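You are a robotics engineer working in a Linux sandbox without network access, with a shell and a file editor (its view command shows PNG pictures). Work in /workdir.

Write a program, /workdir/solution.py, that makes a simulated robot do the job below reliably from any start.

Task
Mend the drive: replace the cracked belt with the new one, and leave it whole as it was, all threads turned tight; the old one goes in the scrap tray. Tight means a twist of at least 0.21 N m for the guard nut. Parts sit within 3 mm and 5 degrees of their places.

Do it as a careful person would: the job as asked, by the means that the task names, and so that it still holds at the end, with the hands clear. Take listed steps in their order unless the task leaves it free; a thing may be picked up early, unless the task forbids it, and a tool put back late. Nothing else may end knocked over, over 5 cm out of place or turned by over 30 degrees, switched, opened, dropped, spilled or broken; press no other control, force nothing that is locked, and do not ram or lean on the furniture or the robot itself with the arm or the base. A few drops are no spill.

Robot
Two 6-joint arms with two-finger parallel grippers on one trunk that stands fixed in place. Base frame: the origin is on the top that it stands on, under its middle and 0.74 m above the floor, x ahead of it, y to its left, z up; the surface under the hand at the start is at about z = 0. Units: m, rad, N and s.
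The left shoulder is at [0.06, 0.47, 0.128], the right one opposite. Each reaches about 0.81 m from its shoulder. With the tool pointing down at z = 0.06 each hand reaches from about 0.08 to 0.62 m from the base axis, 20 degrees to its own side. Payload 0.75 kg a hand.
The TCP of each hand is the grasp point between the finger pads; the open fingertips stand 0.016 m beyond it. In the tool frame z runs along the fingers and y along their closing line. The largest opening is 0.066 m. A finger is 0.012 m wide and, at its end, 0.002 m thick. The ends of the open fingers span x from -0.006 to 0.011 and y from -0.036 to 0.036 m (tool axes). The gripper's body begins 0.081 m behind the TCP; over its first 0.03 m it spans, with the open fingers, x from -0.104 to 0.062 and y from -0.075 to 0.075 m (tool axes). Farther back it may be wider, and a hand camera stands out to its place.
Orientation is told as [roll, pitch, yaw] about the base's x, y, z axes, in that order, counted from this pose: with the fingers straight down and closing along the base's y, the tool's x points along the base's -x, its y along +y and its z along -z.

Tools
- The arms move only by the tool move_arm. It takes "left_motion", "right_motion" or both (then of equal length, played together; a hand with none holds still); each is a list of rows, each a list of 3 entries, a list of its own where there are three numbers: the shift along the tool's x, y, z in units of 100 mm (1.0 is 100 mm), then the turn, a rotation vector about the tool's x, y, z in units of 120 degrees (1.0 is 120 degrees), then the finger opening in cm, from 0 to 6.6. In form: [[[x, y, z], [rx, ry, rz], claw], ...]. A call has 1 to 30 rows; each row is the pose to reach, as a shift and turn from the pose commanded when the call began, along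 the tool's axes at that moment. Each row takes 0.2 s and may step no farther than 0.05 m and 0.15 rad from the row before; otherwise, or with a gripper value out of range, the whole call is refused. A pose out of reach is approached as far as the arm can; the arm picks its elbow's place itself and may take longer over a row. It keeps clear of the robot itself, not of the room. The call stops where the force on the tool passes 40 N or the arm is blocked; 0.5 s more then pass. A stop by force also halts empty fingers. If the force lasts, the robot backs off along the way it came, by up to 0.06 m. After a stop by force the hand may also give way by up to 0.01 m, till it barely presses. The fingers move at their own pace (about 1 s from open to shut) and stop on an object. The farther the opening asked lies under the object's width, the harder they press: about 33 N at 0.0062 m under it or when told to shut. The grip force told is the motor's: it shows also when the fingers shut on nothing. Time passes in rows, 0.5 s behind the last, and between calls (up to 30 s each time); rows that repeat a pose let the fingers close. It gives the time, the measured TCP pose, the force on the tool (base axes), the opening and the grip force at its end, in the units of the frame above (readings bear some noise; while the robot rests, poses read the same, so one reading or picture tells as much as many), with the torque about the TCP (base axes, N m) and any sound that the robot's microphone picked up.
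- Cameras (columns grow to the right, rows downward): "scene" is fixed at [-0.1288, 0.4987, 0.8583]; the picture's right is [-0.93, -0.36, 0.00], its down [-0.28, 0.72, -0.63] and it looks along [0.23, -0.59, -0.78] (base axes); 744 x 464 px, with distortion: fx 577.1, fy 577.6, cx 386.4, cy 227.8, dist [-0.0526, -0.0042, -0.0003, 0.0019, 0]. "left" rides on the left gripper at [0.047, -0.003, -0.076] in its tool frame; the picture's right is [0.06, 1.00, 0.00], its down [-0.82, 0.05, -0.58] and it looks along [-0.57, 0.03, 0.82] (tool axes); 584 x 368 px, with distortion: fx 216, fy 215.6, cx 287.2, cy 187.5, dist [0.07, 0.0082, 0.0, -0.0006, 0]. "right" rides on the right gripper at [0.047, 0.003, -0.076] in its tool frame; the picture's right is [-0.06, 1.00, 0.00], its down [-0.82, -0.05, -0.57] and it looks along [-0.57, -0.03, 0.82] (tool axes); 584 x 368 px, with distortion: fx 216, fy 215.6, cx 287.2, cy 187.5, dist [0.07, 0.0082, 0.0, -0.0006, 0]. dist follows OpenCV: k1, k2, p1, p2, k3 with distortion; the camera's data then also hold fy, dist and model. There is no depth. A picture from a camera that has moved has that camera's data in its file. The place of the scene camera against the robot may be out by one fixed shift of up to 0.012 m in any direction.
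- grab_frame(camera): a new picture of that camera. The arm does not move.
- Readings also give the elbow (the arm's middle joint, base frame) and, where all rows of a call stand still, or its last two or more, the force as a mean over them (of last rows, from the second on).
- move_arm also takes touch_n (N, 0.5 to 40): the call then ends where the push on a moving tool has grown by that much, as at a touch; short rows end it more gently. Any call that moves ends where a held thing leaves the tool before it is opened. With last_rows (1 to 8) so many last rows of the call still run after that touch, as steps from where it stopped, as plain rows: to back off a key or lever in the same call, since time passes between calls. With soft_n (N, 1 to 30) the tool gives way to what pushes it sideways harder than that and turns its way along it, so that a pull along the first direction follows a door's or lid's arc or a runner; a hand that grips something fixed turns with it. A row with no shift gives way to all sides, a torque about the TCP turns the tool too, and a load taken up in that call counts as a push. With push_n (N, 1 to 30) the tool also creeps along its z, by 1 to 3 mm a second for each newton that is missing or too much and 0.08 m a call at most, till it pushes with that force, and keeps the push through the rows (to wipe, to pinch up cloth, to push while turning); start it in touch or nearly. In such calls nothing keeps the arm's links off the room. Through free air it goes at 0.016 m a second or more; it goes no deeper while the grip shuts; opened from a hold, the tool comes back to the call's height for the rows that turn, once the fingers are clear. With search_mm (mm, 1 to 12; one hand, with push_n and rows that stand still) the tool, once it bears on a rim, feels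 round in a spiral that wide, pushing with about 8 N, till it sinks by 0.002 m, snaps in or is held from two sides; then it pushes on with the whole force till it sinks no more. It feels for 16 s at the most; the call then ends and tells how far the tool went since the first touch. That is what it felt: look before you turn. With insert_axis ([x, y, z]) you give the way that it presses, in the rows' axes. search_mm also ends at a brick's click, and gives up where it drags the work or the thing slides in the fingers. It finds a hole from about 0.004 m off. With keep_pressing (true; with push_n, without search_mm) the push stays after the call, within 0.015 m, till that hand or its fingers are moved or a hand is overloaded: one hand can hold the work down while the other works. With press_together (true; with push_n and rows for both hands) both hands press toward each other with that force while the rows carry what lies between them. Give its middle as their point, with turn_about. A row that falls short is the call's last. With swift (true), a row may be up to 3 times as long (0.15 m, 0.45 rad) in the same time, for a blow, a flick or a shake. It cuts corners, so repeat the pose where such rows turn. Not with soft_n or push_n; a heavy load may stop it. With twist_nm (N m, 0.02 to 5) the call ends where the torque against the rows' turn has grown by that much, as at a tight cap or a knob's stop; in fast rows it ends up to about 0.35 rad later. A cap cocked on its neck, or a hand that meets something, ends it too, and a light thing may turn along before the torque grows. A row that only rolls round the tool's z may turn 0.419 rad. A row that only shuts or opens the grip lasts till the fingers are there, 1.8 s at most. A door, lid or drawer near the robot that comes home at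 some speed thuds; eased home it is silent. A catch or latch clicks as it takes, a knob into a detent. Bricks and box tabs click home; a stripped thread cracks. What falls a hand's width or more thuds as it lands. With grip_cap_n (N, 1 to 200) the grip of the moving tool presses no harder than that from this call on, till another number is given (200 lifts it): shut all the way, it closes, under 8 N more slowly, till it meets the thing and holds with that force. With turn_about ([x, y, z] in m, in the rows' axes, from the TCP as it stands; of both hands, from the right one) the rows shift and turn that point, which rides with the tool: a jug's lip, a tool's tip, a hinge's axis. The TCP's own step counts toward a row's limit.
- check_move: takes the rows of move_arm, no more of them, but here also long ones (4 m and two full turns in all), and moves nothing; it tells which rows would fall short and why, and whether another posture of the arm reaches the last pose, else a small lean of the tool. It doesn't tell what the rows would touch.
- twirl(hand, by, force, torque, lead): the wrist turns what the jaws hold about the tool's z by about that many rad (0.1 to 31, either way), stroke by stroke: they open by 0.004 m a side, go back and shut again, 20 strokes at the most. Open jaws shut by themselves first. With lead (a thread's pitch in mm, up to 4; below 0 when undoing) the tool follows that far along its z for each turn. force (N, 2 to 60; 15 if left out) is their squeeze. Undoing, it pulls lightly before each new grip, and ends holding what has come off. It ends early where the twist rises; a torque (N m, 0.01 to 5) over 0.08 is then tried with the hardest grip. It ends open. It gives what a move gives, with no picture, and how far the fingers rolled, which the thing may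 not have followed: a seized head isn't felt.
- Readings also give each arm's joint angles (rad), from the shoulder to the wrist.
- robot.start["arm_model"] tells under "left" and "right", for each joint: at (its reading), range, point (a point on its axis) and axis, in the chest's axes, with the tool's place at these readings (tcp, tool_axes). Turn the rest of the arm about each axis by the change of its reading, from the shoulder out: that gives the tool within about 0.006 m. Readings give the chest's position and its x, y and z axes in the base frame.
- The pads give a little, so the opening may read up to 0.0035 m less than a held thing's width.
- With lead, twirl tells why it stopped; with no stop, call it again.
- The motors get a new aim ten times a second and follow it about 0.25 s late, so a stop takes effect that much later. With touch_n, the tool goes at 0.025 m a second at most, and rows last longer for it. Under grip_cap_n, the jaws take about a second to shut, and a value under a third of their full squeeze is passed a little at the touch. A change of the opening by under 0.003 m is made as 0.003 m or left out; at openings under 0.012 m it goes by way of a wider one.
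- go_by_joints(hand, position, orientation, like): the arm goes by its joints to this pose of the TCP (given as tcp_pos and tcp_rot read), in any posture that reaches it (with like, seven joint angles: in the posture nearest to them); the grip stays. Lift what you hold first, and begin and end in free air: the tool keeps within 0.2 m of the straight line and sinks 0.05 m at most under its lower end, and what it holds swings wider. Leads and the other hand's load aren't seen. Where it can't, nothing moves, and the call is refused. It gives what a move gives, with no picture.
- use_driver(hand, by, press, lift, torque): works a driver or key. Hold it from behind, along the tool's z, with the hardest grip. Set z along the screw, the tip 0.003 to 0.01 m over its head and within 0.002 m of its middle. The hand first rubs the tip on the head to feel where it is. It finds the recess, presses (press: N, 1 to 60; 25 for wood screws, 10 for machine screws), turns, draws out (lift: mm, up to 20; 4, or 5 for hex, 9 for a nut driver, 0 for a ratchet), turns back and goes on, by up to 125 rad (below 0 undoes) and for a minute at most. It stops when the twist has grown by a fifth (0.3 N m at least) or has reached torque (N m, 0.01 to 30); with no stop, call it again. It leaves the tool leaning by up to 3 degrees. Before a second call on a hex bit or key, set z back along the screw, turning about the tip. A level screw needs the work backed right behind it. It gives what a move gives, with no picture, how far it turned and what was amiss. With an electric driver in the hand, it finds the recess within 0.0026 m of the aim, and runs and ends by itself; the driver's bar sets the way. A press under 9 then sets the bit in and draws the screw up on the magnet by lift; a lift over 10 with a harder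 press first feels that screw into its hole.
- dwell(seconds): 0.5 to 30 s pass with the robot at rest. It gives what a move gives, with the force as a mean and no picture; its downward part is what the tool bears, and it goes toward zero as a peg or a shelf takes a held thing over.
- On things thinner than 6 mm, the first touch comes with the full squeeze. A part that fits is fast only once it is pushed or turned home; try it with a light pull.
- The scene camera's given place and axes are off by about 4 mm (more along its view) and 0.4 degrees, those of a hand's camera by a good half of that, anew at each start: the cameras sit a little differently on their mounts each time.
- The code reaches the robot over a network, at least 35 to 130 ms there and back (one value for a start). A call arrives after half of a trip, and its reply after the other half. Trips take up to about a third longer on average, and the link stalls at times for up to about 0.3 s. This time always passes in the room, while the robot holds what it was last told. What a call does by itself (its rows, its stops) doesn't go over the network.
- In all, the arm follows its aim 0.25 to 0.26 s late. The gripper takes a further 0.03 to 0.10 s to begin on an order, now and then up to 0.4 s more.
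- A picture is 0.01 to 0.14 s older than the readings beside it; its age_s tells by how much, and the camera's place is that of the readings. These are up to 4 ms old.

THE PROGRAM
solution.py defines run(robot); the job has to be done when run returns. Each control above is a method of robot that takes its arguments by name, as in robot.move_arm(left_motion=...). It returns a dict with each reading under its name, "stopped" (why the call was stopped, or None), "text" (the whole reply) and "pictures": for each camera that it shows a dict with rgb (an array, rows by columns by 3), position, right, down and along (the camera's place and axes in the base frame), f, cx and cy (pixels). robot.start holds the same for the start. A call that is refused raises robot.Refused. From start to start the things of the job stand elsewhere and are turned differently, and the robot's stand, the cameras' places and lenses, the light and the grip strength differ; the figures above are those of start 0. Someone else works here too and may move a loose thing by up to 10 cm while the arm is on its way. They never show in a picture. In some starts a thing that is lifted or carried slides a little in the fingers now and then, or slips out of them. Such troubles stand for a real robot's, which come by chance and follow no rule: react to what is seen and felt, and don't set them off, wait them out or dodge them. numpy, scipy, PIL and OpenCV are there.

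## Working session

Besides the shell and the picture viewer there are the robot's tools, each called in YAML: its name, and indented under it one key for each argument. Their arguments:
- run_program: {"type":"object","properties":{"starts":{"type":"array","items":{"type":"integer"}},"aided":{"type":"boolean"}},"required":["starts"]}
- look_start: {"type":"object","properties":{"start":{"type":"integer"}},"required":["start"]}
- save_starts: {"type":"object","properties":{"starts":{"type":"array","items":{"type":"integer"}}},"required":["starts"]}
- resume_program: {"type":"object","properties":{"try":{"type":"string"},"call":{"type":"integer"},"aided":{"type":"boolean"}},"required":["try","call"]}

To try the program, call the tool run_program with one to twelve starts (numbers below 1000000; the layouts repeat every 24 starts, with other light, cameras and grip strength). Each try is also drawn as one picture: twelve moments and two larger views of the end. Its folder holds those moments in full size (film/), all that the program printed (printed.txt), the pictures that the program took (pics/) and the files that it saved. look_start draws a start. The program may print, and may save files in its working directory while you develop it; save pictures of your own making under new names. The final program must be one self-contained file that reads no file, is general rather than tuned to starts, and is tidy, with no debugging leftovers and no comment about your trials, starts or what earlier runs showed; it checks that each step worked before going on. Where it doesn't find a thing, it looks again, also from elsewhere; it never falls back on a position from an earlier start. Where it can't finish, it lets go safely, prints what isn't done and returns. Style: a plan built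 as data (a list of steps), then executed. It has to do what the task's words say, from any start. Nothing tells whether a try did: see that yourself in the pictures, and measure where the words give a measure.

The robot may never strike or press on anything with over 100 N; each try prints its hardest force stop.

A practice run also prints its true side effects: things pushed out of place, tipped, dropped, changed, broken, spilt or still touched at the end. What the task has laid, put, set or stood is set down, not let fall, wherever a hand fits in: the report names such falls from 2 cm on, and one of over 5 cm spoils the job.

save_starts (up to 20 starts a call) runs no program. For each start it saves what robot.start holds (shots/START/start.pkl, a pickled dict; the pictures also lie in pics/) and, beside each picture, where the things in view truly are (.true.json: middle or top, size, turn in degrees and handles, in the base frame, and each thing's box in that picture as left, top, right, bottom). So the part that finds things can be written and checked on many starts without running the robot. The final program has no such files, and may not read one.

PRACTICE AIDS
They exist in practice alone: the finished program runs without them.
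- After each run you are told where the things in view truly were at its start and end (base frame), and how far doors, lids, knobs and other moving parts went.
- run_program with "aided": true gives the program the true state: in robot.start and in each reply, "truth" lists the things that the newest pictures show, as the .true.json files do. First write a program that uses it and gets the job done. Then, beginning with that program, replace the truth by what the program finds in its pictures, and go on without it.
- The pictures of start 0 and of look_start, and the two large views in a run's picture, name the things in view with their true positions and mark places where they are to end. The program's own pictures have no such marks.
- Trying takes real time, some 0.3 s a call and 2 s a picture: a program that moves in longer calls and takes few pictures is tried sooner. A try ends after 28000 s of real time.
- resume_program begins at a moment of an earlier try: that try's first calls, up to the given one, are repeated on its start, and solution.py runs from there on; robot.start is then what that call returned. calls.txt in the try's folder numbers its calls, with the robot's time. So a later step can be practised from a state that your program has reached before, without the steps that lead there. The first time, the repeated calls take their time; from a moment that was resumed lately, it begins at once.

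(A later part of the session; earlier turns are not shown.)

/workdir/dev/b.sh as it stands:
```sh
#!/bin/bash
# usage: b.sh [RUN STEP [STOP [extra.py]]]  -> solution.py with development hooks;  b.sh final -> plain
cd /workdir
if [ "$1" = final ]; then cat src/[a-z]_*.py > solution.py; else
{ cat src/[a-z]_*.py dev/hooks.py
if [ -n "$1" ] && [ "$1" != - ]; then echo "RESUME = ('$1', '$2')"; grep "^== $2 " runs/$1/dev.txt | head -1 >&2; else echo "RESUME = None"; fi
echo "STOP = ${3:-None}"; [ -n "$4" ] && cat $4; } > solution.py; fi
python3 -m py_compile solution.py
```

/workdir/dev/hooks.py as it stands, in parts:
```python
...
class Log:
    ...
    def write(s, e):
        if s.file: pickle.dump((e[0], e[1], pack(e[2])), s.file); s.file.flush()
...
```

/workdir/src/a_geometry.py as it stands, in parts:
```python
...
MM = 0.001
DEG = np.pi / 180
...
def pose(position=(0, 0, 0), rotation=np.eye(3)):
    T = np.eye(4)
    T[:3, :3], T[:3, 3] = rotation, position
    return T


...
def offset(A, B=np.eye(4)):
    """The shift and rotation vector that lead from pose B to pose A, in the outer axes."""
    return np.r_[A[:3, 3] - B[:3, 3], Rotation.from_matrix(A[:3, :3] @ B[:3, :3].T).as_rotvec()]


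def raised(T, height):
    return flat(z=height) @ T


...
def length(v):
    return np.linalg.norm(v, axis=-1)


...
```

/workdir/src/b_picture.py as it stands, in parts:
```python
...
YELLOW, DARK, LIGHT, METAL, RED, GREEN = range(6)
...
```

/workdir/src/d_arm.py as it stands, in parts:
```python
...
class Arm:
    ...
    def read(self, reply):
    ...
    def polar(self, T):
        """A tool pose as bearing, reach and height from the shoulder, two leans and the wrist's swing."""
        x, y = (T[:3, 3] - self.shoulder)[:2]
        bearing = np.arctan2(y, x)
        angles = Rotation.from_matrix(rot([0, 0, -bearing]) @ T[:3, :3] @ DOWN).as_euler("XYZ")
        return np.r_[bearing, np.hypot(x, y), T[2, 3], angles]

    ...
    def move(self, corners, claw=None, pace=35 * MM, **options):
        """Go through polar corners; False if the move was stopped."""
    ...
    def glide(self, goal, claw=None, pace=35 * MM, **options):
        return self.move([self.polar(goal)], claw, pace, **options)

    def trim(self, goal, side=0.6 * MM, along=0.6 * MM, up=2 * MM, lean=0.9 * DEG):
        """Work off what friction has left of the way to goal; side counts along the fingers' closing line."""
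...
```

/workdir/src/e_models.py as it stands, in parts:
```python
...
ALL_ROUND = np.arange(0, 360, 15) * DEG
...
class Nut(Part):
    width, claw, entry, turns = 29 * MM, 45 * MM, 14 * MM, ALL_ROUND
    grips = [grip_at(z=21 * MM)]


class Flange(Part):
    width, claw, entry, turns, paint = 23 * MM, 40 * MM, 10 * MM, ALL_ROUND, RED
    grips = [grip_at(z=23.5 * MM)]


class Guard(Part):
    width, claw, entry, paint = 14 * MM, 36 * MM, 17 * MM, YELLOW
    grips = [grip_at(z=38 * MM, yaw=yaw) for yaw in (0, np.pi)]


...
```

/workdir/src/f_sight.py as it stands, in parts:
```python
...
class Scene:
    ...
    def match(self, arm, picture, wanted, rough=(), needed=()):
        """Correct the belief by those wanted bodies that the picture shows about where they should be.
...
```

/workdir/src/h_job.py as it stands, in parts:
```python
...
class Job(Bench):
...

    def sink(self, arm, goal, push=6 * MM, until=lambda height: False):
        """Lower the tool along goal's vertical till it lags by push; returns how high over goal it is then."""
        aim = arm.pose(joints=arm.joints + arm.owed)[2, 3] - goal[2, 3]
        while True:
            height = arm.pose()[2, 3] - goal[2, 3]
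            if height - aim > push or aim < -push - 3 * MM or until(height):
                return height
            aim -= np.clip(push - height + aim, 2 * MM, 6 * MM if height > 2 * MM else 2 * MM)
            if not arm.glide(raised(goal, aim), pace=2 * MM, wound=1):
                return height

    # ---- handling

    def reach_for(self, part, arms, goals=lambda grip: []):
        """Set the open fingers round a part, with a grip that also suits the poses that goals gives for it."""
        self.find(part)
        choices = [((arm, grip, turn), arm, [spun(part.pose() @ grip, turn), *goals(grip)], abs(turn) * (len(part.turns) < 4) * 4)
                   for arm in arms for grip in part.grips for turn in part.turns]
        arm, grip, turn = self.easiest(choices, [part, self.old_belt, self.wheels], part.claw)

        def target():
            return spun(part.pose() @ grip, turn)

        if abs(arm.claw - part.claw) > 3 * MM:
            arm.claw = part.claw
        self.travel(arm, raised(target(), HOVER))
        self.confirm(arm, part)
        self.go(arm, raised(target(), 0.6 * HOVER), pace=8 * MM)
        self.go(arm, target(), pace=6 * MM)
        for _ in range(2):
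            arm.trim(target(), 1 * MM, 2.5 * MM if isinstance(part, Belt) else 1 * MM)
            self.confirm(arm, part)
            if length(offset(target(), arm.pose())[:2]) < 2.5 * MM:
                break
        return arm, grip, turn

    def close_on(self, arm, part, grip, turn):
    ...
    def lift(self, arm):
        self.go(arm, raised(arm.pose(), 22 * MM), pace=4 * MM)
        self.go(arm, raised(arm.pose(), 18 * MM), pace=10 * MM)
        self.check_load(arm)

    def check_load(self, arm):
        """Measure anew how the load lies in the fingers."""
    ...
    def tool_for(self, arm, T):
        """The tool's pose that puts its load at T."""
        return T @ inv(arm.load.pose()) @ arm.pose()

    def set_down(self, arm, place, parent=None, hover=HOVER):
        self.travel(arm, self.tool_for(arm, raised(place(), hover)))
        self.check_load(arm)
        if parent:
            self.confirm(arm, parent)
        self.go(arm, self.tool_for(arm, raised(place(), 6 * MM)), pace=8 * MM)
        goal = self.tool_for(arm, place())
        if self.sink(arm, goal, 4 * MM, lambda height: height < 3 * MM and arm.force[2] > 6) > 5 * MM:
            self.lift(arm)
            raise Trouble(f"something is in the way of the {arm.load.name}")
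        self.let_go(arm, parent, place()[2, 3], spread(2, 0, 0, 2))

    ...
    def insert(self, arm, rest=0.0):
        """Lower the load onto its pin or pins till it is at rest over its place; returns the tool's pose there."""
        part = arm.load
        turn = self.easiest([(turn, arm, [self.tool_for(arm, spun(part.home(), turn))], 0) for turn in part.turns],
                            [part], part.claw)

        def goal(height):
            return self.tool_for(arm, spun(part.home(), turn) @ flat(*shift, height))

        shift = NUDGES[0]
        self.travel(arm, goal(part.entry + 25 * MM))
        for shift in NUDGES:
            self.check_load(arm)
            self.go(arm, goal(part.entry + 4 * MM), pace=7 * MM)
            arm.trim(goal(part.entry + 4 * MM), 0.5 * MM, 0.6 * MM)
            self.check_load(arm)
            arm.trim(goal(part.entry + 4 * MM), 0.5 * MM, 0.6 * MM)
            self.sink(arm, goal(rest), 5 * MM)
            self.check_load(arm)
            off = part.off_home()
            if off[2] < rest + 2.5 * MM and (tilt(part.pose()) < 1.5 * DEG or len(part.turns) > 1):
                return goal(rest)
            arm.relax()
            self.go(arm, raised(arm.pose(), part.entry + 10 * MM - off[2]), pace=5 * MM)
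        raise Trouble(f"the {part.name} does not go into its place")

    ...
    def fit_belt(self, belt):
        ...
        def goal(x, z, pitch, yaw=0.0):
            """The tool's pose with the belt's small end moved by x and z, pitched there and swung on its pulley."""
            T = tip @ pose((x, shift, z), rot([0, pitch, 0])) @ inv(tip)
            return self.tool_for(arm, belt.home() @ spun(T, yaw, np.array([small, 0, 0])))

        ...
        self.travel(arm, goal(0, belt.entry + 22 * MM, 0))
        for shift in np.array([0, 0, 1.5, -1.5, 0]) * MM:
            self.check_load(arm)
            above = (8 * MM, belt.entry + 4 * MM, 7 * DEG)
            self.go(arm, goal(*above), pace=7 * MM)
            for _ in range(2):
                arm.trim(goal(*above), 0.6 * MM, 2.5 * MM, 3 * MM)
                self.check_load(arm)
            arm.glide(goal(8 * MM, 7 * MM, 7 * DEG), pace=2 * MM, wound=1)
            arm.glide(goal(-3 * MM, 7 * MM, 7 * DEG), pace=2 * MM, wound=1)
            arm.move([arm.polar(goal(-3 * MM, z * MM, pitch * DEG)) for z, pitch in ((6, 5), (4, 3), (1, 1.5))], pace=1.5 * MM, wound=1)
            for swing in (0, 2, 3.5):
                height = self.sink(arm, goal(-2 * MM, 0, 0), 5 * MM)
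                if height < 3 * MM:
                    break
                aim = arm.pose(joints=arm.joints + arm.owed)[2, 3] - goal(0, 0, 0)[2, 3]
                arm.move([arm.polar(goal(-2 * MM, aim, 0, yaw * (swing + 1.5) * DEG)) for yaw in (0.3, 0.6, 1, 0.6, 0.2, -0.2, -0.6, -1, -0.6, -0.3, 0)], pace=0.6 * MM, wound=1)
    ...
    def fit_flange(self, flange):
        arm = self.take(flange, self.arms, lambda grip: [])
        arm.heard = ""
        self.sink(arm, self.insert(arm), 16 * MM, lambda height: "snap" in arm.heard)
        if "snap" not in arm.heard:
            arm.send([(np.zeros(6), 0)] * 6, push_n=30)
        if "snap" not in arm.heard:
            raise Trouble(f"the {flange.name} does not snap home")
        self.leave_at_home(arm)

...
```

View /workdir/runs/020_start0/film.png

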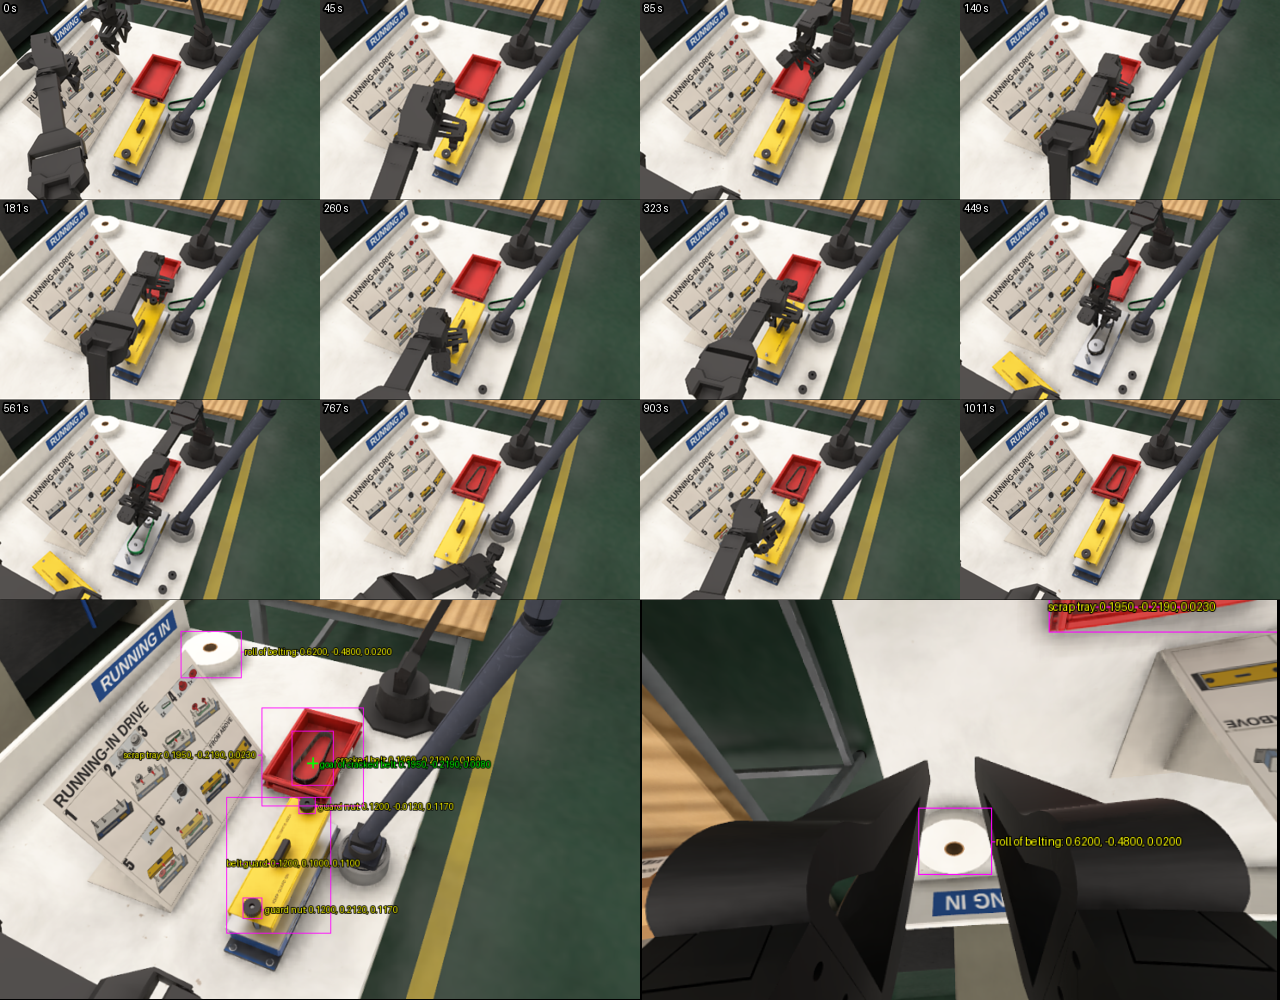

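```bash
cd /workdir && cut -c1-150 runs/020_start0/dev.txt | sed -n '331,460p' | grep -v "trim"; cat runs/020_start0/printed.txt
```

```text
  .475 876s tighten>roll l rows 2 [116.6 -13.6 126.1] F [-0.3, -4.9, 1.6] Tz -0.01 gap 38.8 
  .476 878s screw_on>roll l rows 1 [116.5 -13.5 125.9] F [0.4, -3.7, 0.6] Tz 0.0 gap 44.6 
  .477 878s open_and_rise>set_claw l rows 1 [116.5 -13.4 125.8] F [0.3, -3.5, 0.3] Tz 0.03 gap 44.6 
  .478 880s screw_on>open_and_rise l rows 7 [117.1 -13.9 158.2] F [-0.1, 0.9, -3.5] Tz 0.03 gap 44.6 
    fit 479.1 l first nut 173/0.94, drive 0/0.00, guard 321/0.99 
    look True arm [ 0.   0.2  0.5  0.  -0.1  0.2] first nut err[-5.2  1.5  0.3] 0.0 tilt 0/0.2 off[-0.1  0.2  0.3 -0.2  0.   0. ]
   cpu 7.6
== 13 screw the second nut tight (call 479, 880 s)
  .480 887s reach_for>travel l rows 19 [-30.4 181.6  58.9] F [-0.4, -0.3, 2.4] Tz 0.03 gap 44.6 
    fit 481.1 l second nut 163/1.00, drive 0/0.00, guard 0/0.00, first nut 0/0.00 
    look True arm [ 0.   0.1 -0.4 -0.   0.  -0.1] second nut err[-5.1  1.7  0. ] 0.0 tilt 0/0.0
  .482 889s take>reach_for l rows 3 [-32.4 181.5  43.3] F [0.3, -0.8, 2.3] Tz 0.0 gap 44.6 
  .483 890s take>reach_for l rows 6 [-33.8 181.7  19.9] F [0.6, -0.6, 3.4] Tz 0.01 gap 44.6 
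    fit 484.1 l second nut 186/0.95, drive 0/0.00, guard 0/0.00, first nut 0/0.00 
    look True arm [-0.3  0.  -0.4  0.  -0.  -0. ] second nut err[-5.1  1.8  0. ] 0.0 tilt 0/0.0
  .485 893s close_on>set_claw l rows 1 [-33.7 182.   19.6] F [0.8, 0.7, 7.1] Tz 0.02 gap 28.7 
  .486 895s take>lift l rows 8 [-33.8 181.3  39.4] F [0.0, 0.3, -4.0] Tz 0.0 gap 28.7 
  .487 896s take>lift l rows 3 [-33.7 181.6  56.4] F [0.2, -0.4, -4.5] Tz 0.0 gap 28.7 
    fit 488.1 l second nut 110/1.00, drive 0/0.00, guard 0/0.00, first nut 0/0.00 
    look True arm [0. 0. 0. 0. 0. 0.] second nut err[-5.9  1.5 -1.3] 0.0 tilt 0/0.9
== 13t taken (call 488)
  .489 904s insert>travel l rows 20 [117.2 212.1 167.1] F [1.9, -4.9, -0.8] Tz 0.0 gap 28.7 
    fit 490.1 l second nut 110/0.95, drive 171/0.99, guard 385/1.00, first nut 0/0.00 
    look True arm [ 0.8  0.4  0.1 -0.1  0.2 -0.1] second nut err[-3.7  1.   0.1] 0.0 tilt 2/0.6 off[   2.6   -1.1   39.1    0.7   -0.3 -119.7]
  .491 906s screw_on>insert l rows 6 [116.5 209.6 146.8] F [0.6, 0.4, 2.5] Tz 0.0 gap 28.7 
    fit 492.1 l second nut 110/1.00, drive 184/0.99, guard 409/1.00, first nut 0/0.00 
    look True arm [-0.2  0.2  0.4 -0.1  0.  -0.1] second nut err[-4.   1.6  0.6] 0.0 tilt 2/0.7 off[   0.2    0.4   19.6    0.8    0.4 -119.9]
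  .493 908s insert>sink l rows 5 [115.5 209.4 141.6] F [0.2, 0.0, 2.0] Tz 0.0 gap 28.7 
  .494 910s insert>sink l rows 5 [117.  210.1 137.2] F [2.1, -0.1, 2.7] Tz 0.0 gap 28.7 
  .495 911s insert>sink l rows 5 [117.1 209.7 135.6] F [0.6, 3.1, 20.0] Tz 0.02 gap 28.7 
  .496 912s insert>sink l rows 3 [117.1 209.7 135.5] F [-1.2, 6.9, 25.7] Tz -0.01 gap 28.7 
    fit 497.1 l second nut 110/1.00, drive 200/1.00, guard 450/1.00, first nut 0/0.00 
    look True arm [-0.1  0.2 -0.1 -0.  -0.1 -0. ] second nut err[-4.2  1.5  0.7] 0.0 tilt 0/1.0 off[   0.1   -0.6    7.7   -0.    -1.2 -120.2]
  .498 914s screw_on>relax l rows 2 [117.1 209.8 135.6] F [0.7, 0.7, 7.7] Tz 0.08 gap 28.7 
  .499 916s open_and_rise>set_claw l rows 1 [117.1 209.9 135.8] F [-0.5, 1.5, -0.9] Tz 0.03 gap 44.6 
  .500 918s screw_on>open_and_rise l rows 7 [115.7 208.5 166.7] F [0.6, -0.4, -3.4] Tz 0.0 gap 44.6 
  .501 923s reach_for>travel l rows 12 [116.4 209.3 170.3] F [1.6, -2.7, -0.2] Tz 0.03 gap 44.6 
    fit 502.1 l second nut 170/1.00, drive 182/0.99, guard 625/0.99, first nut 87/1.00 
    look True arm [-0.1  0.  -0.6  0.1  0.1  0.1] second nut err[-4.2  1.4  0.3] 0.0 tilt 0/0.0 off[-0.1 -0.5  7.3  0.  -0.  -0. ]
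  .503 925s screw_on>reach_for l rows 3 [116.3 211.1 156.2] F [-1.2, 0.3, 2.7] Tz 0.03 gap 44.6 
  .504 927s screw_on>reach_for l rows 6 [115.9 209.2 136.1] F [0.2, 0.5, 2.4] Tz -0.02 gap 44.6 
    fit 511.1 l second nut 187/1.00, drive 213/0.99, guard 679/1.00, first nut 65/1.00 
    look True arm [-0.  -0.  -0.2 -0.  -0.  -0. ] second nut err[-4.2  1.5  0.6] 0.0 tilt 0/0.1 off[-0.  -0.4  7.6  0.   0.1 -0. ]
  .512 936s spin>roll l rows 8 [117.7 208.8 136.3] F [0.1, 1.3, 0.1] Tz -0.02 gap 44.6 
  .513 939s spin>roll l rows 15 [117.8 208.9 135.5] F [-2.0, 9.3, 1.0] Tz 0.02 gap 28.7 
  .514 943s spin>roll l rows 15 [118.1 206.8 135.6] F [0.1, 1.6, 0.6] Tz 0.04 gap 38.6 
  .515 947s spin>roll l rows 15 [118.7 207.1 134.7] F [0.1, 0.5, -3.5] Tz 0.03 gap 28.7 
  .516 951s spin>roll l rows 15 [118.4 207.4 134.7] F [-0.6, -0.4, 0.7] Tz -0.03 gap 38.8 
  .517 954s spin>roll l rows 15 [118.2 207.8 133.6] F [0.8, 0.3, 1.2] Tz 0.01 gap 28.7 
  .518 958s spin>roll l rows 15 [117.5 207.  133.8] F [-0.1, 1.8, -0.6] Tz -0.01 gap 37.6 
  .519 962s spin>roll l rows 15 [118.5 207.4 132.2] F [0.9, 1.1, 0.2] Tz 0.04 gap 28.7 
  .520 966s spin>roll l rows 15 [117.3 206.9 132.5] F [-0.6, 4.0, -1.6] Tz -0.05 gap 38.6 
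  .521 970s spin>roll l rows 15 [118.3 207.4 131.1] F [0.6, -1.0, -0.4] Tz 0.04 gap 28.7 
  .522 974s spin>roll l rows 15 [117.4 206.2 131.2] F [0.3, -0.5, 0.4] Tz -0.03 gap 37.6 
  .523 978s spin>roll l rows 15 [118.7 206.9 129.9] F [-0.1, -2.9, -2.2] Tz 0.02 gap 28.7 
  .524 979s spin>roll l rows 1 [118.6 207.2 130. ] F [-0.9, 1.7, -1.0] Tz -0.01 gap 38.8 
  .525 982s spin>roll l rows 14 [117.9 206.8 129.7] F [-0.6, 1.2, 0.4] Tz 0.02 gap 44.6 
  .526 987s spin>roll l rows 25 [117.8 210.6 129. ] F [0.3, -1.2, 0.2] Tz -0.09 gap 28.7 !! stopped in row 17 (left hand): the torque grew by the amou
  .527 988s spin>roll l rows 1 [117.7 210.9 129.1] F [-0.2, 1.5, -1.4] Tz -0.09 gap 38.6 
  .528 990s tighten>roll l rows 4 [117.9 211.1 129.2] F [-0.1, 2.1, -1.5] Tz 0.02 gap 38.6 
  .529 991s tighten>roll l rows 2 [118.  211.  129.2] F [0.0, 1.1, -0.7] Tz 0.07 gap 38.6 
  .530 992s tighten>roll l rows 2 [117.9 211.  129.2] F [-0.1, 0.0, 0.8] Tz 0.03 gap 38.6 
  .531 993s tighten>roll l rows 2 [117.9 211.1 129.2] F [-0.9, -0.1, 0.2] Tz 0.01 gap 38.6 
  .532 994s tighten>roll l rows 2 [117.9 211.1 129.1] F [0.0, 0.3, 0.6] Tz 0.03 gap 38.6 
  .533 995s tighten>set_claw l rows 1 [116.5 210.2 128.8] F [-1.2, -2.5, 0.0] Tz 0.02 gap 28.7 
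  .534 996s tighten>roll l rows 2 [116.5 210.2 128.8] F [-0.5, -0.1, 0.3] Tz 0.19 gap 28.7 
  .535 997s tighten>roll l rows 2 [116.7 210.3 128.8] F [-1.2, -1.8, -0.4] Tz 0.25 gap 28.7 
  .536 998s tighten>roll l rows 2 [116.8 210.4 128.8] F [-1.4, -1.1, -0.2] Tz 0.3 gap 28.7 
  .537 998s tighten>roll l rows 2 [116.9 210.4 128.8] F [0.0, -2.1, 0.8] Tz 0.38 gap 28.7 
  .538 1000s tighten>roll l rows 2 [118.1 211.1 129. ] F [-0.1, 1.1, -1.8] Tz 0.02 gap 38.8 
  .539 1001s screw_on>roll l rows 1 [118.3 211.2 129.1] F [-0.9, 0.2, -0.9] Tz 0.03 gap 44.6 
  .540 1002s open_and_rise>set_claw l rows 1 [118.4 211.1 129.1] F [-0.7, 1.1, 0.6] Tz -0.03 gap 44.6 
  .541 1004s screw_on>open_and_rise l rows 7 [117.8 211.5 162.7] F [1.1, -0.4, -4.3] Tz 0.01 gap 44.6 
    fit 542.1 l second nut 167/0.97, drive 183/0.98, guard 561/1.00, first nut 96/1.00 
    look True arm [ 0.2 -0.2  0.3  0.1 -0.1 -0. ] second nut err[-4.2  1.4  0. ] 0.0 tilt 0/0.0 off[-0.1 -0.4  0.   0.   0.  -0. ]
   cpu 11.1
== 14 take the hands away (call 542, 1004 s)
  .543 1009s clear_hands>travel l rows 16 [315.9 470.4 303.6] F [4.7, -0.3, 4.1] Tz 0.04 gap 44.6 
  .544 1010s clear_hands>travel r rows 2 [ 311.5 -470.   308.3] F [-1.7, -1.1, -3.3] Tz 0.01 gap 20.3 
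   cpu 1.4
== end (call 544, 1010 s)
fit the new belt: the new belt is not where it was
```

```bash
cd /workdir && python3 - <<'E'
def sub(p, a, b):
    s=open(p).read(); assert a in s, a; open(p,'w').write(s.replace(a,b))
def between(p, a, b, new):
    s=open(p).read(); i=s.index(a); j=s.index(b,i); open(p,'w').write(s[:i]+new+s[j:])
H='/workdir/src/h_job.py'
between(H,"    def sink(self","    # ---- handling",'''    def sink(self, arm, goal, force=8, lowest=-5 * MM, until=lambda: False):
        """Lower the tool along goal's vertical till it bears with that force; returns how high over goal it is."""
        aim = arm.pose(joints=arm.joints + arm.owed)[2, 3] - goal[2, 3]
        while True:
            height = arm.pose()[2, 3] - goal[2, 3]
            lag = height - aim
            if arm.force[2] > force and lag > 0.5 * MM or lag > 15 * MM or height < lowest or until():
                return height
            aim -= 3.5 * MM if height > 3 * MM else 2 * MM
            if not arm.glide(raised(goal, aim), pace=2 * MM, wound=1):
                return arm.pose()[2, 3] - goal[2, 3]

''')
sub(H,'''goal = self.tool_for(arm, place())
        if self.sink(arm, goal, 4 * MM, lambda height: height < 3 * MM and arm.force[2] > 6) > 5 * MM:''','''if self.sink(arm, self.tool_for(arm, place()), 6) > 5 * MM:''')
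sub(H,'''            arm.trim(goal(part.entry + 4 * MM), 0.5 * MM, 0.6 * MM)
            self.check_load(arm)
            arm.trim(goal(part.entry + 4 * MM), 0.5 * MM, 0.6 * MM)
            self.sink(arm, goal(rest), 5 * MM)
''','''            for _ in range(2):
                arm.trim(goal(part.entry + 4 * MM), part.play, part.play, 2.5 * MM, 1.2 * DEG)
                self.check_load(arm)
                if length(offset(goal(0), arm.pose())[:2]) < 1.5 * part.play:
                    break
            self.sink(arm, goal(rest), 10)
''')
sub(H,'''self.sink(arm, self.insert(arm), 16 * MM, lambda height: "snap" in arm.heard)''','''self.sink(arm, self.insert(arm), 36, until=lambda: "snap" in arm.heard)''')
between(H,"            arm.glide(goal(8 * MM, 7 * MM, 7 * DEG)","            self.check_load(arm)\n            if belt.off_home","""            self.sink(arm, goal(8 * MM, 7 * MM, 7 * DEG), 10, 2 * MM)
            arm.glide(goal(-2.5 * MM, 7 * MM, 7 * DEG), pace=2 * MM, wound=1)
            arm.move([arm.polar(goal(-2.5 * MM, z * MM, pitch * DEG)) for z, pitch in ((6, 5), (4, 3), (1, 1.5))],
                     pace=1.5 * MM, wound=1)
            for swing in np.array([1.5, 3, 0]) * DEG:
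                if self.sink(arm, goal(-1 * MM, 0, 0), 13) < 4 * MM or not swing:
                    break
                aim = arm.pose(joints=arm.joints + arm.owed)[2, 3] - goal(0, 0, 0)[2, 3]
                arm.move([arm.polar(goal(-1 * MM, aim, 0, share * swing)) for share in (1, -1, 0)], pace=0.6 * MM, wound=1)
""")
M='/workdir/src/e_models.py'
sub(M,"width, claw, entry, turns = 29 * MM, 45 * MM, 14 * MM, ALL_ROUND","width, claw, entry, play, turns = 29 * MM, 45 * MM, 14 * MM, 1 * MM, ALL_ROUND")
sub(M,"width, claw, entry, turns, paint = 23 * MM, 40 * MM, 10 * MM, ALL_ROUND, RED","width, claw, entry, play, turns, paint = 23 * MM, 40 * MM, 10 * MM, 0.8 * MM, ALL_ROUND, RED")
sub(M,"width, claw, entry, paint = 14 * MM, 36 * MM, 17 * MM, YELLOW","width, claw, entry, play, paint = 14 * MM, 36 * MM, 17 * MM, 0.6 * MM, YELLOW")
sub(H,"arm.trim(target(), 1 * MM, 2.5 * MM if isinstance(part, Belt) else 1 * MM)","arm.trim(target(), 1.2 * MM, 2.5 * MM if isinstance(part, Belt) else 1.3 * MM)")
E
dev/b.sh - 0
```

```text
(no output)
```

run_program:
  starts: [1,2,3,4,5,6,7,9,11,12,13,15]
  aided: true

```text
start 1: the program ran to its end; ended at 887 s after 498 calls; force stops 0; side effects: none; picture: runs/021_start1/film.png
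truly, at the start (base frame, m): large toothed pulley middle [0.12, 0.152, 0.063], turned -90.0 degrees; new belt middle [0.041, -0.27, 0.008], turned 71.0 degrees; belt guard middle [0.12, 0.1, 0.11], turned -90.0 degrees; guard nut middle [0.12, 0.212, 0.117], turned -90.0 degrees; guard nut middle [0.12, -0.012, 0.117], turned -90.0 degrees; cracked belt middle [0.12, 0.101, 0.064], turned -90.0 degrees; scrap tray top [0.195, -0.22, 0.008], turned 90.0 degrees; leaflet middle [0.378, 0.21, 0.133], turned -109.0 degrees; scrap tray middle [0.195, -0.22, 0.023], turned -90.0 degrees
truly, at the end (base frame, m): large toothed pulley middle [0.12, 0.152, 0.063], turned -89.0 degrees; new belt middle [0.12, 0.102, 0.064], turned -89.0 degrees; belt guard middle [0.12, 0.1, 0.11], turned -90.0 degrees; guard nut middle [0.171, 0.322, 0.009], turned 67.0 degrees; guard nut middle [0.28, 0.478, 0.009], turned 151.0 degrees; cracked belt middle [0.193, -0.223, 0.016], turned -90.0 degrees; scrap tray top [0.195, -0.22, 0.008], turned 90.0 degrees; leaflet middle [0.378, 0.21, 0.133], turned -109.0 degrees; scrap tray middle [0.195, -0.22, 0.023], turned -90.0 degrees; roll of belting middle [0.62, -0.48, 0.02], turned 90.0 degrees
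take off the guard: the guard has left the fingers
press on the large flange: the large flange is not where it was
screw the first nut tight: the first nut is not where it was
screw the first nut tight: the first nut is not where it was
screw the first nut tight: the first nut is not where it was
screw the first nut tight: the first nut is not where it was
Not done: screw the first nut tight

start 2: the program ran to its end; ended at 722 s after 396 calls; force stops 0; side effects: drive belt is still touched; picture: runs/021_start2/film.png
truly, at the start (base frame, m): large toothed pulley middle [0.18, -0.152, 0.063], turned 90.0 degrees; small toothed pulley middle [0.18, -0.04, 0.063], turned 90.0 degrees; new belt middle [0.273, 0.191, 0.008], turned 85.0 degrees; belt guard middle [0.18, -0.1, 0.11], turned 90.0 degrees; large pulley flange middle [0.18, -0.152, 0.082], turned 90.0 degrees; guard nut middle [0.18, -0.212, 0.117], turned 90.0 degrees; guard nut middle [0.18, 0.012, 0.117], turned 90.0 degrees; cracked belt middle [0.18, -0.101, 0.064], turned 90.0 degrees; scrap tray top [0.105, 0.22, 0.008], turned -90.0 degrees; scrap tray middle [0.105, 0.22, 0.023], turned 90.0 degrees
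truly, at the end (base frame, m): large toothed pulley middle [0.18, -0.152, 0.063], turned 92.0 degrees; small toothed pulley middle [0.18, -0.041, 0.063], turned 109.0 degrees; new belt middle [0.182, -0.102, 0.078], turned 92.0 degrees; belt guard middle [0.312, -0.125, 0.02], turned 89.0 degrees; large pulley flange middle [0.062, -0.269, 0.009], turned 106.0 degrees; guard nut middle [0.276, -0.325, 0.009], turned -172.0 degrees; small pulley flange middle [0.071, -0.101, 0.009], turned 88.0 degrees; guard nut middle [0.036, -0.184, 0.009], turned -91.0 degrees; cracked belt middle [0.112, 0.218, 0.016], turned 89.0 degrees; scrap tray top [0.113, 0.216, 0.008], turned -91.0 degrees; scrap tray middle [0.113, 0.216, 0.023], turned 89.0 degrees; leaflet middle [-0.188, -0.065, 0.133], turned 96.0 degrees
fit the new belt: the new belt does not go over the pulleys
fit the new belt: the way of the left arm is out of its reach
fit the new belt: the left arm has no way there
fit the new belt: the left arm has no way there
Not done: fit the new belt

start 3: the program ran to its end; ended at 561 s after 278 calls; force stops 8, the hardest at 40 N; side effects: drive belt is still touched; picture: runs/021_start3/film.png
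truly, at the start (base frame, m): large toothed pulley middle [0.12, 0.152, 0.063], turned -90.0 degrees; small toothed pulley middle [0.12, 0.04, 0.063], turned -90.0 degrees; new belt middle [0.018, -0.237, 0.008], turned -22.0 degrees; belt guard middle [0.12, 0.1, 0.11], turned -90.0 degrees; large pulley flange middle [0.12, 0.152, 0.082], turned -90.0 degrees; guard nut middle [0.12, 0.212, 0.117], turned -90.0 degrees; small pulley flange middle [0.12, 0.04, 0.082], turned -90.0 degrees; guard nut middle [0.12, -0.012, 0.117], turned -90.0 degrees; cracked belt middle [0.12, 0.101, 0.064], turned -90.0 degrees; leaflet middle [0.351, 0.177, 0.133], turned -74.0 degrees; scrap tray middle [0.195, -0.22, 0.023], turned -90.0 degrees
truly, at the end (base frame, m): large toothed pulley middle [0.12, 0.152, 0.065], turned -92.0 degrees; small toothed pulley middle [0.12, 0.04, 0.063], turned -86.0 degrees; new belt middle [0.119, 0.104, 0.087], turned -91.0 degrees; belt guard middle [0.005, 0.202, 0.02], turned -90.0 degrees; guard nut middle [0.374, 0.511, 0.009], turned 152.0 degrees; small pulley flange middle [0.23, 0.615, 0.009], turned 41.0 degrees; guard nut middle [0.302, 0.485, 0.009], turned 148.0 degrees; cracked belt middle [0.193, -0.221, 0.016], turned -90.0 degrees; leaflet middle [0.351, 0.177, 0.133], turned -74.0 degrees; scrap tray middle [0.195, -0.22, 0.023], turned -90.0 degrees
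fit the new belt: the new belt does not lie in the fingers as it should
fit the new belt: the new belt does not lie in the fingers as it should
fit the new belt: the new belt does not lie in the fingers as it should
fit the new belt: the new belt does not lie in the fingers as it should
Not done: fit the new belt

start 4: the program ran to its end; ended at 875 s after 483 calls; force stops 0; side effects: none; picture: runs/021_start4/film.png
truly, at the start (base frame, m): new belt middle [0.303, 0.017, 0.008], turned 140.0 degrees; belt guard middle [0.18, -0.1, 0.11], turned 90.0 degrees; guard nut middle [0.18, -0.212, 0.117], turned 90.0 degrees; guard nut middle [0.18, 0.012, 0.117], turned 90.0 degrees; scrap tray top [0.214, 0.249, 0.008], turned -1.0 degrees; scrap tray middle [0.214, 0.249, 0.023], turned 179.0 degrees
truly, at the end (base frame, m): new belt middle [0.18, -0.102, 0.064], turned 90.0 degrees; belt guard middle [0.179, -0.1, 0.11], turned 90.0 degrees; guard nut middle [0.18, -0.212, 0.117], turned 170.0 degrees; guard nut middle [0.18, 0.012, 0.117], turned -132.0 degrees; cracked belt middle [0.215, 0.255, 0.016], turned 179.0 degrees; scrap tray top [0.215, 0.254, 0.008], turned -1.0 degrees; scrap tray middle [0.215, 0.254, 0.023], turned 179.0 degrees

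start 5: the program ran to its end; ended at 950 s after 498 calls; force stops 0; side effects: none; picture: runs/021_start5/film.png
truly, at the start (base frame, m): new belt middle [0.035, -0.181, 0.008], turned -100.0 degrees; belt guard middle [0.12, 0.1, 0.11], turned -90.0 degrees; guard nut middle [0.12, 0.212, 0.117], turned -90.0 degrees; guard nut middle [0.12, -0.012, 0.117], turned -90.0 degrees; scrap tray top [0.195, -0.22, 0.008], turned 90.0 degrees; leaflet middle [0.419, 0.225, 0.133], turned -92.0 degrees; scrap tray middle [0.195, -0.22, 0.023], turned -90.0 degrees
truly, at the end (base frame, m): belt guard middle [0.119, 0.1, 0.11], turned -90.0 degrees; guard nut middle [0.12, 0.212, 0.117], turned 66.0 degrees; guard nut middle [0.12, -0.012, 0.117], turned 95.0 degrees; cracked belt middle [0.193, -0.221, 0.016], turned -89.0 degrees; scrap tray top [0.195, -0.22, 0.008], turned 90.0 degrees; leaflet middle [0.419, 0.225, 0.133], turned -92.0 degrees; scrap tray middle [0.195, -0.22, 0.023], turned -90.0 degrees; roll of belting middle [0.62, -0.48, 0.02], turned 90.0 degrees
fit the new belt: the new belt is not where it was
fit the new belt: the new belt does not sit in its place

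start 6: the program ran to its end; ended at 1076 s after 638 calls; force stops 0; side effects: none; picture: runs/021_start6/film.png
truly, at the start (base frame, m): large toothed pulley middle [0.13, -0.152, 0.063], turned 90.0 degrees; small toothed pulley middle [0.13, -0.04, 0.063], turned 90.0 degrees; new belt middle [0.25, 0.092, 0.008], turned 92.0 degrees; belt guard middle [0.13, -0.1, 0.11], turned 90.0 degrees; large pulley flange middle [0.13, -0.152, 0.082], turned 90.0 degrees; guard nut middle [0.13, -0.212, 0.117], turned 90.0 degrees; small pulley flange middle [0.13, -0.04, 0.082], turned 90.0 degrees; guard nut middle [0.13, 0.012, 0.117], turned 90.0 degrees; cracked belt middle [0.13, -0.101, 0.064], turned 90.0 degrees; scrap tray top [0.055, 0.22, 0.008], turned -90.0 degrees; scrap tray middle [0.055, 0.22, 0.023], turned 90.0 degrees
truly, at the end (base frame, m): large toothed pulley middle [0.13, -0.152, 0.063], turned 86.0 degrees; small toothed pulley middle [0.13, -0.04, 0.063], turned 82.0 degrees; new belt middle [0.131, -0.1, 0.064], turned 89.0 degrees; belt guard middle [0.131, -0.101, 0.11], turned 90.0 degrees; large pulley flange middle [0.13, -0.152, 0.082], turned 89.0 degrees; guard nut middle [0.13, -0.212, 0.117], turned -156.0 degrees; small pulley flange middle [0.13, -0.04, 0.082], turned 74.0 degrees; guard nut middle [0.13, 0.012, 0.117], turned -146.0 degrees; cracked belt middle [0.052, 0.223, 0.016], turned 90.0 degrees; scrap tray top [0.051, 0.22, 0.008], turned -90.0 degrees
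put on the guard: the guard is not where it was
put on the guard: the guard does not sit in its place

start 7: the program ran to its end; ended at 549 s after 252 calls; force stops 0; side effects: none; picture: runs/021_start7/film.png
truly, at the start (base frame, m): large toothed pulley middle [0.13, -0.152, 0.063], turned 90.0 degrees; small toothed pulley middle [0.13, -0.04, 0.063], turned 90.0 degrees; new belt middle [0.215, 0.1, 0.008], turned 91.0 degrees; belt guard middle [0.13, -0.1, 0.11], turned 90.0 degrees; large pulley flange middle [0.13, -0.152, 0.082], turned 90.0 degrees; guard nut middle [0.13, -0.212, 0.117], turned 90.0 degrees; small pulley flange middle [0.13, -0.04, 0.082], turned 90.0 degrees; guard nut middle [0.13, 0.012, 0.117], turned 90.0 degrees; cracked belt middle [0.13, -0.101, 0.064], turned 90.0 degrees; scrap tray top [0.055, 0.22, 0.008], turned -90.0 degrees; scrap tray middle [0.055, 0.22, 0.023], turned 90.0 degrees
truly, at the end (base frame, m): large toothed pulley middle [0.13, -0.152, 0.063], turned 90.0 degrees; small toothed pulley middle [0.13, -0.04, 0.063], turned 90.0 degrees; new belt middle [0.224, 0.097, 0.008], turned 96.0 degrees; belt guard middle [0.254, -0.152, 0.02], turned 90.0 degrees; large pulley flange middle [0.014, -0.173, 0.009], turned 115.0 degrees; guard nut middle [0.23, -0.326, 0.009], turned -176.0 degrees; small pulley flange middle [0.253, -0.398, 0.009], turned 35.0 degrees; cracked belt middle [0.066, 0.221, 0.016], turned 90.0 degrees; scrap tray top [0.063, 0.218, 0.008], turned -91.0 degrees; scrap tray middle [0.063, 0.218, 0.023], turned 89.0 degrees; leaflet middle [-0.194, -0.1, 0.133], turned 89.0 degrees
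fit the new belt: the new belt is not where it was
fit the new belt: the new belt is not where it was
fit the new belt: the new belt is not where it was
fit the new belt: the new belt is not where it was
Not done: fit the new belt

start 9: the program ran to its end; ended at 1112 s after 616 calls; force stops 0; side effects: none; picture: runs/021_start9/film.png
truly, at the start (base frame, m): large toothed pulley middle [0.12, 0.152, 0.063], turned -90.0 degrees; small toothed pulley middle [0.12, 0.04, 0.063], turned -90.0 degrees; new belt middle [0.019, -0.214, 0.008], turned 153.0 degrees; belt guard middle [0.12, 0.1, 0.11], turned -90.0 degrees; large pulley flange middle [0.12, 0.152, 0.082], turned -90.0 degrees; guard nut middle [0.12, 0.212, 0.117], turned -90.0 degrees; small pulley flange middle [0.12, 0.04, 0.082], turned -90.0 degrees; guard nut middle [0.12, -0.012, 0.117], turned -90.0 degrees; cracked belt middle [0.12, 0.101, 0.064], turned -90.0 degrees; scrap tray top [0.195, -0.22, 0.008], turned 90.0 degrees; leaflet middle [0.411, 0.06, 0.133], turned -92.0 degrees; scrap tray middle [0.195, -0.22, 0.023], turned -90.0 degrees
truly, at the end (base frame, m): large toothed pulley middle [0.12, 0.152, 0.063], turned -94.0 degrees; small toothed pulley middle [0.12, 0.04, 0.063], turned -78.0 degrees; new belt middle [0.119, 0.102, 0.064], turned -89.0 degrees; belt guard middle [0.12, 0.099, 0.11], turned -89.0 degrees; large pulley flange middle [0.12, 0.152, 0.082], turned -104.0 degrees; guard nut middle [0.12, 0.212, 0.117], turned 109.0 degrees; small pulley flange middle [0.12, 0.04, 0.082], turned -179.0 degrees; guard nut middle [0.12, -0.012, 0.117], turned 15.0 degrees; cracked belt middle [0.194, -0.221, 0.016], turned -90.0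 degrees; scrap tray top [0.195, -0.22, 0.008], turned 90.0 degrees; scrap tray middle [0.195, -0.22, 0.023], turned -90.0 degrees; roll of belting middle [0.62, -0.48, 0.02], turned 90.0 degrees
fit the new belt: the new belt does not go over the pulleys
put on the guard: the guard has left the fingers
put on the guard: the guard is not where it was
put on the guard: the guard is not where it was

start 11: the program ran to its end; ended at 1056 s after 572 calls; force stops 0; side effects: none; picture: runs/021_start11/film.png
truly, at the start (base frame, m): large toothed pulley middle [0.12, 0.152, 0.063], turned -90.0 degrees; small toothed pulley middle [0.12, 0.04, 0.063], turned -90.0 degrees; new belt middle [0.024, -0.146, 0.008], turned -50.0 degrees; belt guard middle [0.12, 0.1, 0.11], turned -90.0 degrees; large pulley flange middle [0.12, 0.152, 0.082], turned -90.0 degrees; guard nut middle [0.12, 0.212, 0.117], turned -90.0 degrees; guard nut middle [0.12, -0.012, 0.117], turned -90.0 degrees; cracked belt middle [0.12, 0.101, 0.064], turned -90.0 degrees; leaflet middle [0.47, 0.204, 0.133], turned -77.0 degrees; scrap tray middle [0.195, -0.22, 0.023], turned -90.0 degrees
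truly, at the end (base frame, m): large toothed pulley middle [0.12, 0.152, 0.063], turned -90.0 degrees; small toothed pulley middle [0.12, 0.04, 0.063], turned -92.0 degrees; new belt middle [0.119, 0.102, 0.064], turned -89.0 degrees; belt guard middle [0.12, 0.1, 0.11], turned -91.0 degrees; large pulley flange middle [0.12, 0.152, 0.082], turned -90.0 degrees; guard nut middle [0.12, 0.212, 0.117], turned 113.0 degrees; guard nut middle [0.12, -0.012, 0.117], turned 95.0 degrees; cracked belt middle [0.192, -0.221, 0.016], turned -89.0 degrees; leaflet middle [0.47, 0.204, 0.133], turned -77.0 degrees; scrap tray middle [0.195, -0.22, 0.023], turned -90.0 degrees; roll of belting middle [0.62, -0.48, 0.02], turned 90.0 degrees
screw the second nut tight: the second nut is not where it was
screw the second nut tight: the second nut is not where it was

start 12: the program ran to its end; ended at 1008 s after 625 calls; force stops 0; side effects: none; picture: runs/021_start12/film.png
truly, at the start (base frame, m): large toothed pulley middle [0.13, -0.202, 0.063], turned 90.0 degrees; small toothed pulley middle [0.13, -0.09, 0.063], turned 90.0 degrees; new belt middle [0.25, -0.052, 0.008], turned -76.0 degrees; belt guard middle [0.13, -0.15, 0.11], turned 90.0 degrees; large pulley flange middle [0.13, -0.202, 0.082], turned 90.0 degrees; guard nut middle [0.13, -0.262, 0.117], turned 90.0 degrees; guard nut middle [0.13, -0.038, 0.117], turned 90.0 degrees; cracked belt middle [0.13, -0.151, 0.064], turned 90.0 degrees
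truly, at the end (base frame, m): large toothed pulley middle [0.13, -0.202, 0.063], turned 90.0 degrees; small toothed pulley middle [0.13, -0.09, 0.063], turned 95.0 degrees; new belt middle [0.131, -0.151, 0.064], turned 90.0 degrees; belt guard middle [0.129, -0.149, 0.11], turned 90.0 degrees; large pulley flange middle [0.13, -0.202, 0.082], turned 103.0 degrees; guard nut middle [0.13, -0.262, 0.117], turned -142.0 degrees; guard nut middle [0.13, -0.038, 0.117], turned 155.0 degrees; cracked belt middle [0.166, 0.163, 0.016], turned -162.0 degrees; scrap tray top [0.165, 0.164, 0.008], turned 18.0 degrees; scrap tray middle [0.165, 0.164, 0.023], turned -162.0 degrees
put on the guard: the guard does not sit in its place

start 13: the program ran to its end; ended at 905 s after 496 calls; force stops 0; side effects: none; picture: runs/021_start13/film.png
truly, at the start (base frame, m): large toothed pulley middle [0.18, -0.152, 0.063], turned 90.0 degrees; small toothed pulley middle [0.18, -0.04, 0.063], turned 90.0 degrees; new belt middle [0.276, 0.047, 0.008], turned 73.0 degrees; belt guard middle [0.18, -0.1, 0.11], turned 90.0 degrees; large pulley flange middle [0.18, -0.152, 0.082], turned 90.0 degrees; guard nut middle [0.18, -0.212, 0.117], turned 90.0 degrees; small pulley flange middle [0.18, -0.04, 0.082], turned 90.0 degrees; guard nut middle [0.18, 0.012, 0.117], turned 90.0 degrees; cracked belt middle [0.18, -0.101, 0.064], turned 90.0 degrees; scrap tray middle [0.105, 0.22, 0.023], turned 90.0 degrees
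truly, at the end (base frame, m): large toothed pulley middle [0.18, -0.152, 0.063], turned 90.0 degrees; small toothed pulley middle [0.18, -0.04, 0.063], turned 91.0 degrees; new belt middle [0.18, -0.101, 0.064], turned 90.0 degrees; belt guard middle [0.18, -0.099, 0.11], turned 90.0 degrees; large pulley flange middle [0.18, -0.152, 0.082], turned 90.0 degrees; guard nut middle [0.18, -0.212, 0.117], turned -163.0 degrees; small pulley flange middle [0.18, -0.04, 0.082], turned 59.0 degrees; guard nut middle [0.18, 0.012, 0.117], turned -133.0 degrees; cracked belt middle [0.106, 0.223, 0.016], turned 91.0 degrees; scrap tray middle [0.105, 0.22, 0.023], turned 90.0 degrees

start 15: the program ran to its end; ended at 851 s after 453 calls; force stops 0; side effects: none; picture: runs/021_start15/film.png
truly, at the start (base frame, m): large toothed pulley middle [0.12, 0.152, 0.063], turned -90.0 degrees; small toothed pulley middle [0.12, 0.04, 0.063], turned -90.0 degrees; new belt middle [0.018, -0.171, 0.008], turned 100.0 degrees; belt guard middle [0.12, 0.1, 0.11], turned -90.0 degrees; large pulley flange middle [0.12, 0.152, 0.082], turned -90.0 degrees; guard nut middle [0.12, 0.212, 0.117], turned -90.0 degrees; small pulley flange middle [0.12, 0.04, 0.082], turned -90.0 degrees; guard nut middle [0.12, -0.012, 0.117], turned -90.0 degrees; cracked belt middle [0.12, 0.101, 0.064], turned -90.0 degrees; leaflet middle [0.401, 0.224, 0.133], turned -100.0 degrees; scrap tray middle [0.195, -0.22, 0.023], turned -90.0 degrees
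truly, at the end (base frame, m): large toothed pulley middle [0.12, 0.152, 0.063], turned -90.0 degrees; small toothed pulley middle [0.12, 0.04, 0.063], turned -109.0 degrees; new belt middle [0.119, 0.102, 0.064], turned -89.0 degrees; belt guard middle [0.121, 0.099, 0.11], turned -90.0 degrees; large pulley flange middle [0.12, 0.152, 0.082], turned -74.0 degrees; guard nut middle [0.283, 0.459, 0.009], turned 119.0 degrees; small pulley flange middle [0.12, 0.04, 0.082], turned -112.0 degrees; guard nut middle [0.12, -0.012, 0.117], turned 83.0 degrees; cracked belt middle [0.193, -0.219, 0.016], turned -89.0 degrees; leaflet middle [0.392, 0.213, 0.133], turned -99.0 degrees; scrap tray middle [0.195, -0.219, 0.023], turned -90.0 degrees; roll of belting middle [0.62, -0.48, 0.02], turned 90.0 degrees; medium box of timing belts middle [0.665, 0.65, 0.05], turned -87.0 degrees
press on the small flange: the small flange is not where it was
screw the second nut tight: the second nut is not where it was
screw the second nut tight: the second nut is not where it was
screw the second nut tight: the second nut is not where it was
screw the second nut tight: the second nut is not where it was
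Not done: screw the second nut tight
```

```bash
cd /workdir; cat > dev/ctx.sh <<'E'
#!/bin/bash
# ctx.sh RUN FROMCALL TOCALL : the log between two calls
awk -v a=$2 -v b=$3 '{ if (match($0,/^  \.[0-9]+/)) n=substr($1,2)+0; else if ($1=="fit") n=int($2); if (n>=a && n<=b) print }' /workdir/runs/$1/dev.txt | sed 's/_trimmed>//; s/carry_out>//; s/, [a-z ]* 0\/0.00//g' | cut -c1-${4:-175}
E
chmod +x dev/ctx.sh; for s in 1 2 3 5 6 7 9 11 12 15; do echo "--- $s"; grep -n -A1 "TROUBLE" runs/021_start$s/dev.txt | grep -v "^--" | cut -c1-120 | paste - - | sed 's/!! TROUBLE//; s/== .*(call/(call/' | cut -c1-150; done
```

```text
--- 1
184: take off the guard the guard has left the fingers	185-  .135 342s recover>set_claw l rows 1 [  8.4 212.7 117.6] F [-0.7, -0.7, -0.4] Tz 0.01 gap 
457: press on the large flange the large flange is not where it was	458-(call 330, 652 s)
647: screw the first nut tight the first nut is not where it was	648-(call 470, 845 s)
664: screw the first nut tight the first nut is not where it was	665-(call 479, 859 s)
681: screw the first nut tight the first nut is not where it was	682-(call 488, 872 s)
699: screw the first nut tight the first nut is not where it was	700-(call 498, 886 s)
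--- 2
461: fit the new belt the new belt does not go over the pulleys	462-(call 342, 645 s)
534: fit the new belt the way of the left arm is out of its reach	535-(call 396, 722 s)
536: fit the new belt the left arm has no way there	537-(call 396, 722 s)
538: fit the new belt the left arm has no way there	539-(call 396, 722 s)
--- 3
380: fit the new belt the new belt does not lie in the fingers as it should	381-(call 272, 549 s)
389: fit the new belt the new belt does not lie in the fingers as it should	390-(call 274, 553 s)
398: fit the new belt the new belt does not lie in the fingers as it should	399-(call 276, 557 s)
407: fit the new belt the new belt does not lie in the fingers as it should	408-(call 278, 561 s)
--- 5
299: fit the new belt the new belt is not where it was	300-(call 211, 465 s)
358: fit the new belt the new belt does not sit in its place	359-(call 254, 531 s)
--- 6
460: put on the guard the guard is not where it was	461-(call 325, 624 s)
581: put on the guard the guard does not sit in its place	582-(call 416, 730 s)
--- 7
294: fit the new belt the new belt is not where it was	295-(call 209, 449 s)
315: fit the new belt the new belt is not where it was	316-(call 224, 483 s)
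337: fit the new belt the new belt is not where it was	338-(call 240, 518 s)
355: fit the new belt the new belt is not where it was	356-(call 252, 548 s)
--- 9
434: fit the new belt the new belt does not go over the pulleys	435-(call 312, 614 s)
566: put on the guard the guard has left the fingers	567-  .407 759s recover>set_claw l rows 1 [ -3.9 217.6  63.4] F [1.0, 0.2, -0.1] Tz 0.01 gap 40.0
581: put on the guard the guard is not where it was	582-(call 413, 770 s)
592: put on the guard the guard is not where it was	593-(call 417, 778 s)
--- 11
648: screw the second nut tight the second nut is not where it was	649-(call 479, 883 s)
667: screw the second nut tight the second nut is not where it was	668-(call 488, 899 s)
--- 12
535: put on the guard the guard does not sit in its place	536-(call 388, 658 s)
--- 15
392: press on the small flange the small flange is not where it was	393-(call 276, 576 s)
588: screw the second nut tight the second nut is not where it was	589-(call 426, 809 s)
607: screw the second nut tight the second nut is not where it was	608-(call 435, 823 s)
626: screw the second nut tight the second nut is not where it was	627-(call 444, 836 s)
645: screw the second nut tight the second nut is not where it was	646-(call 453, 850 s)
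```

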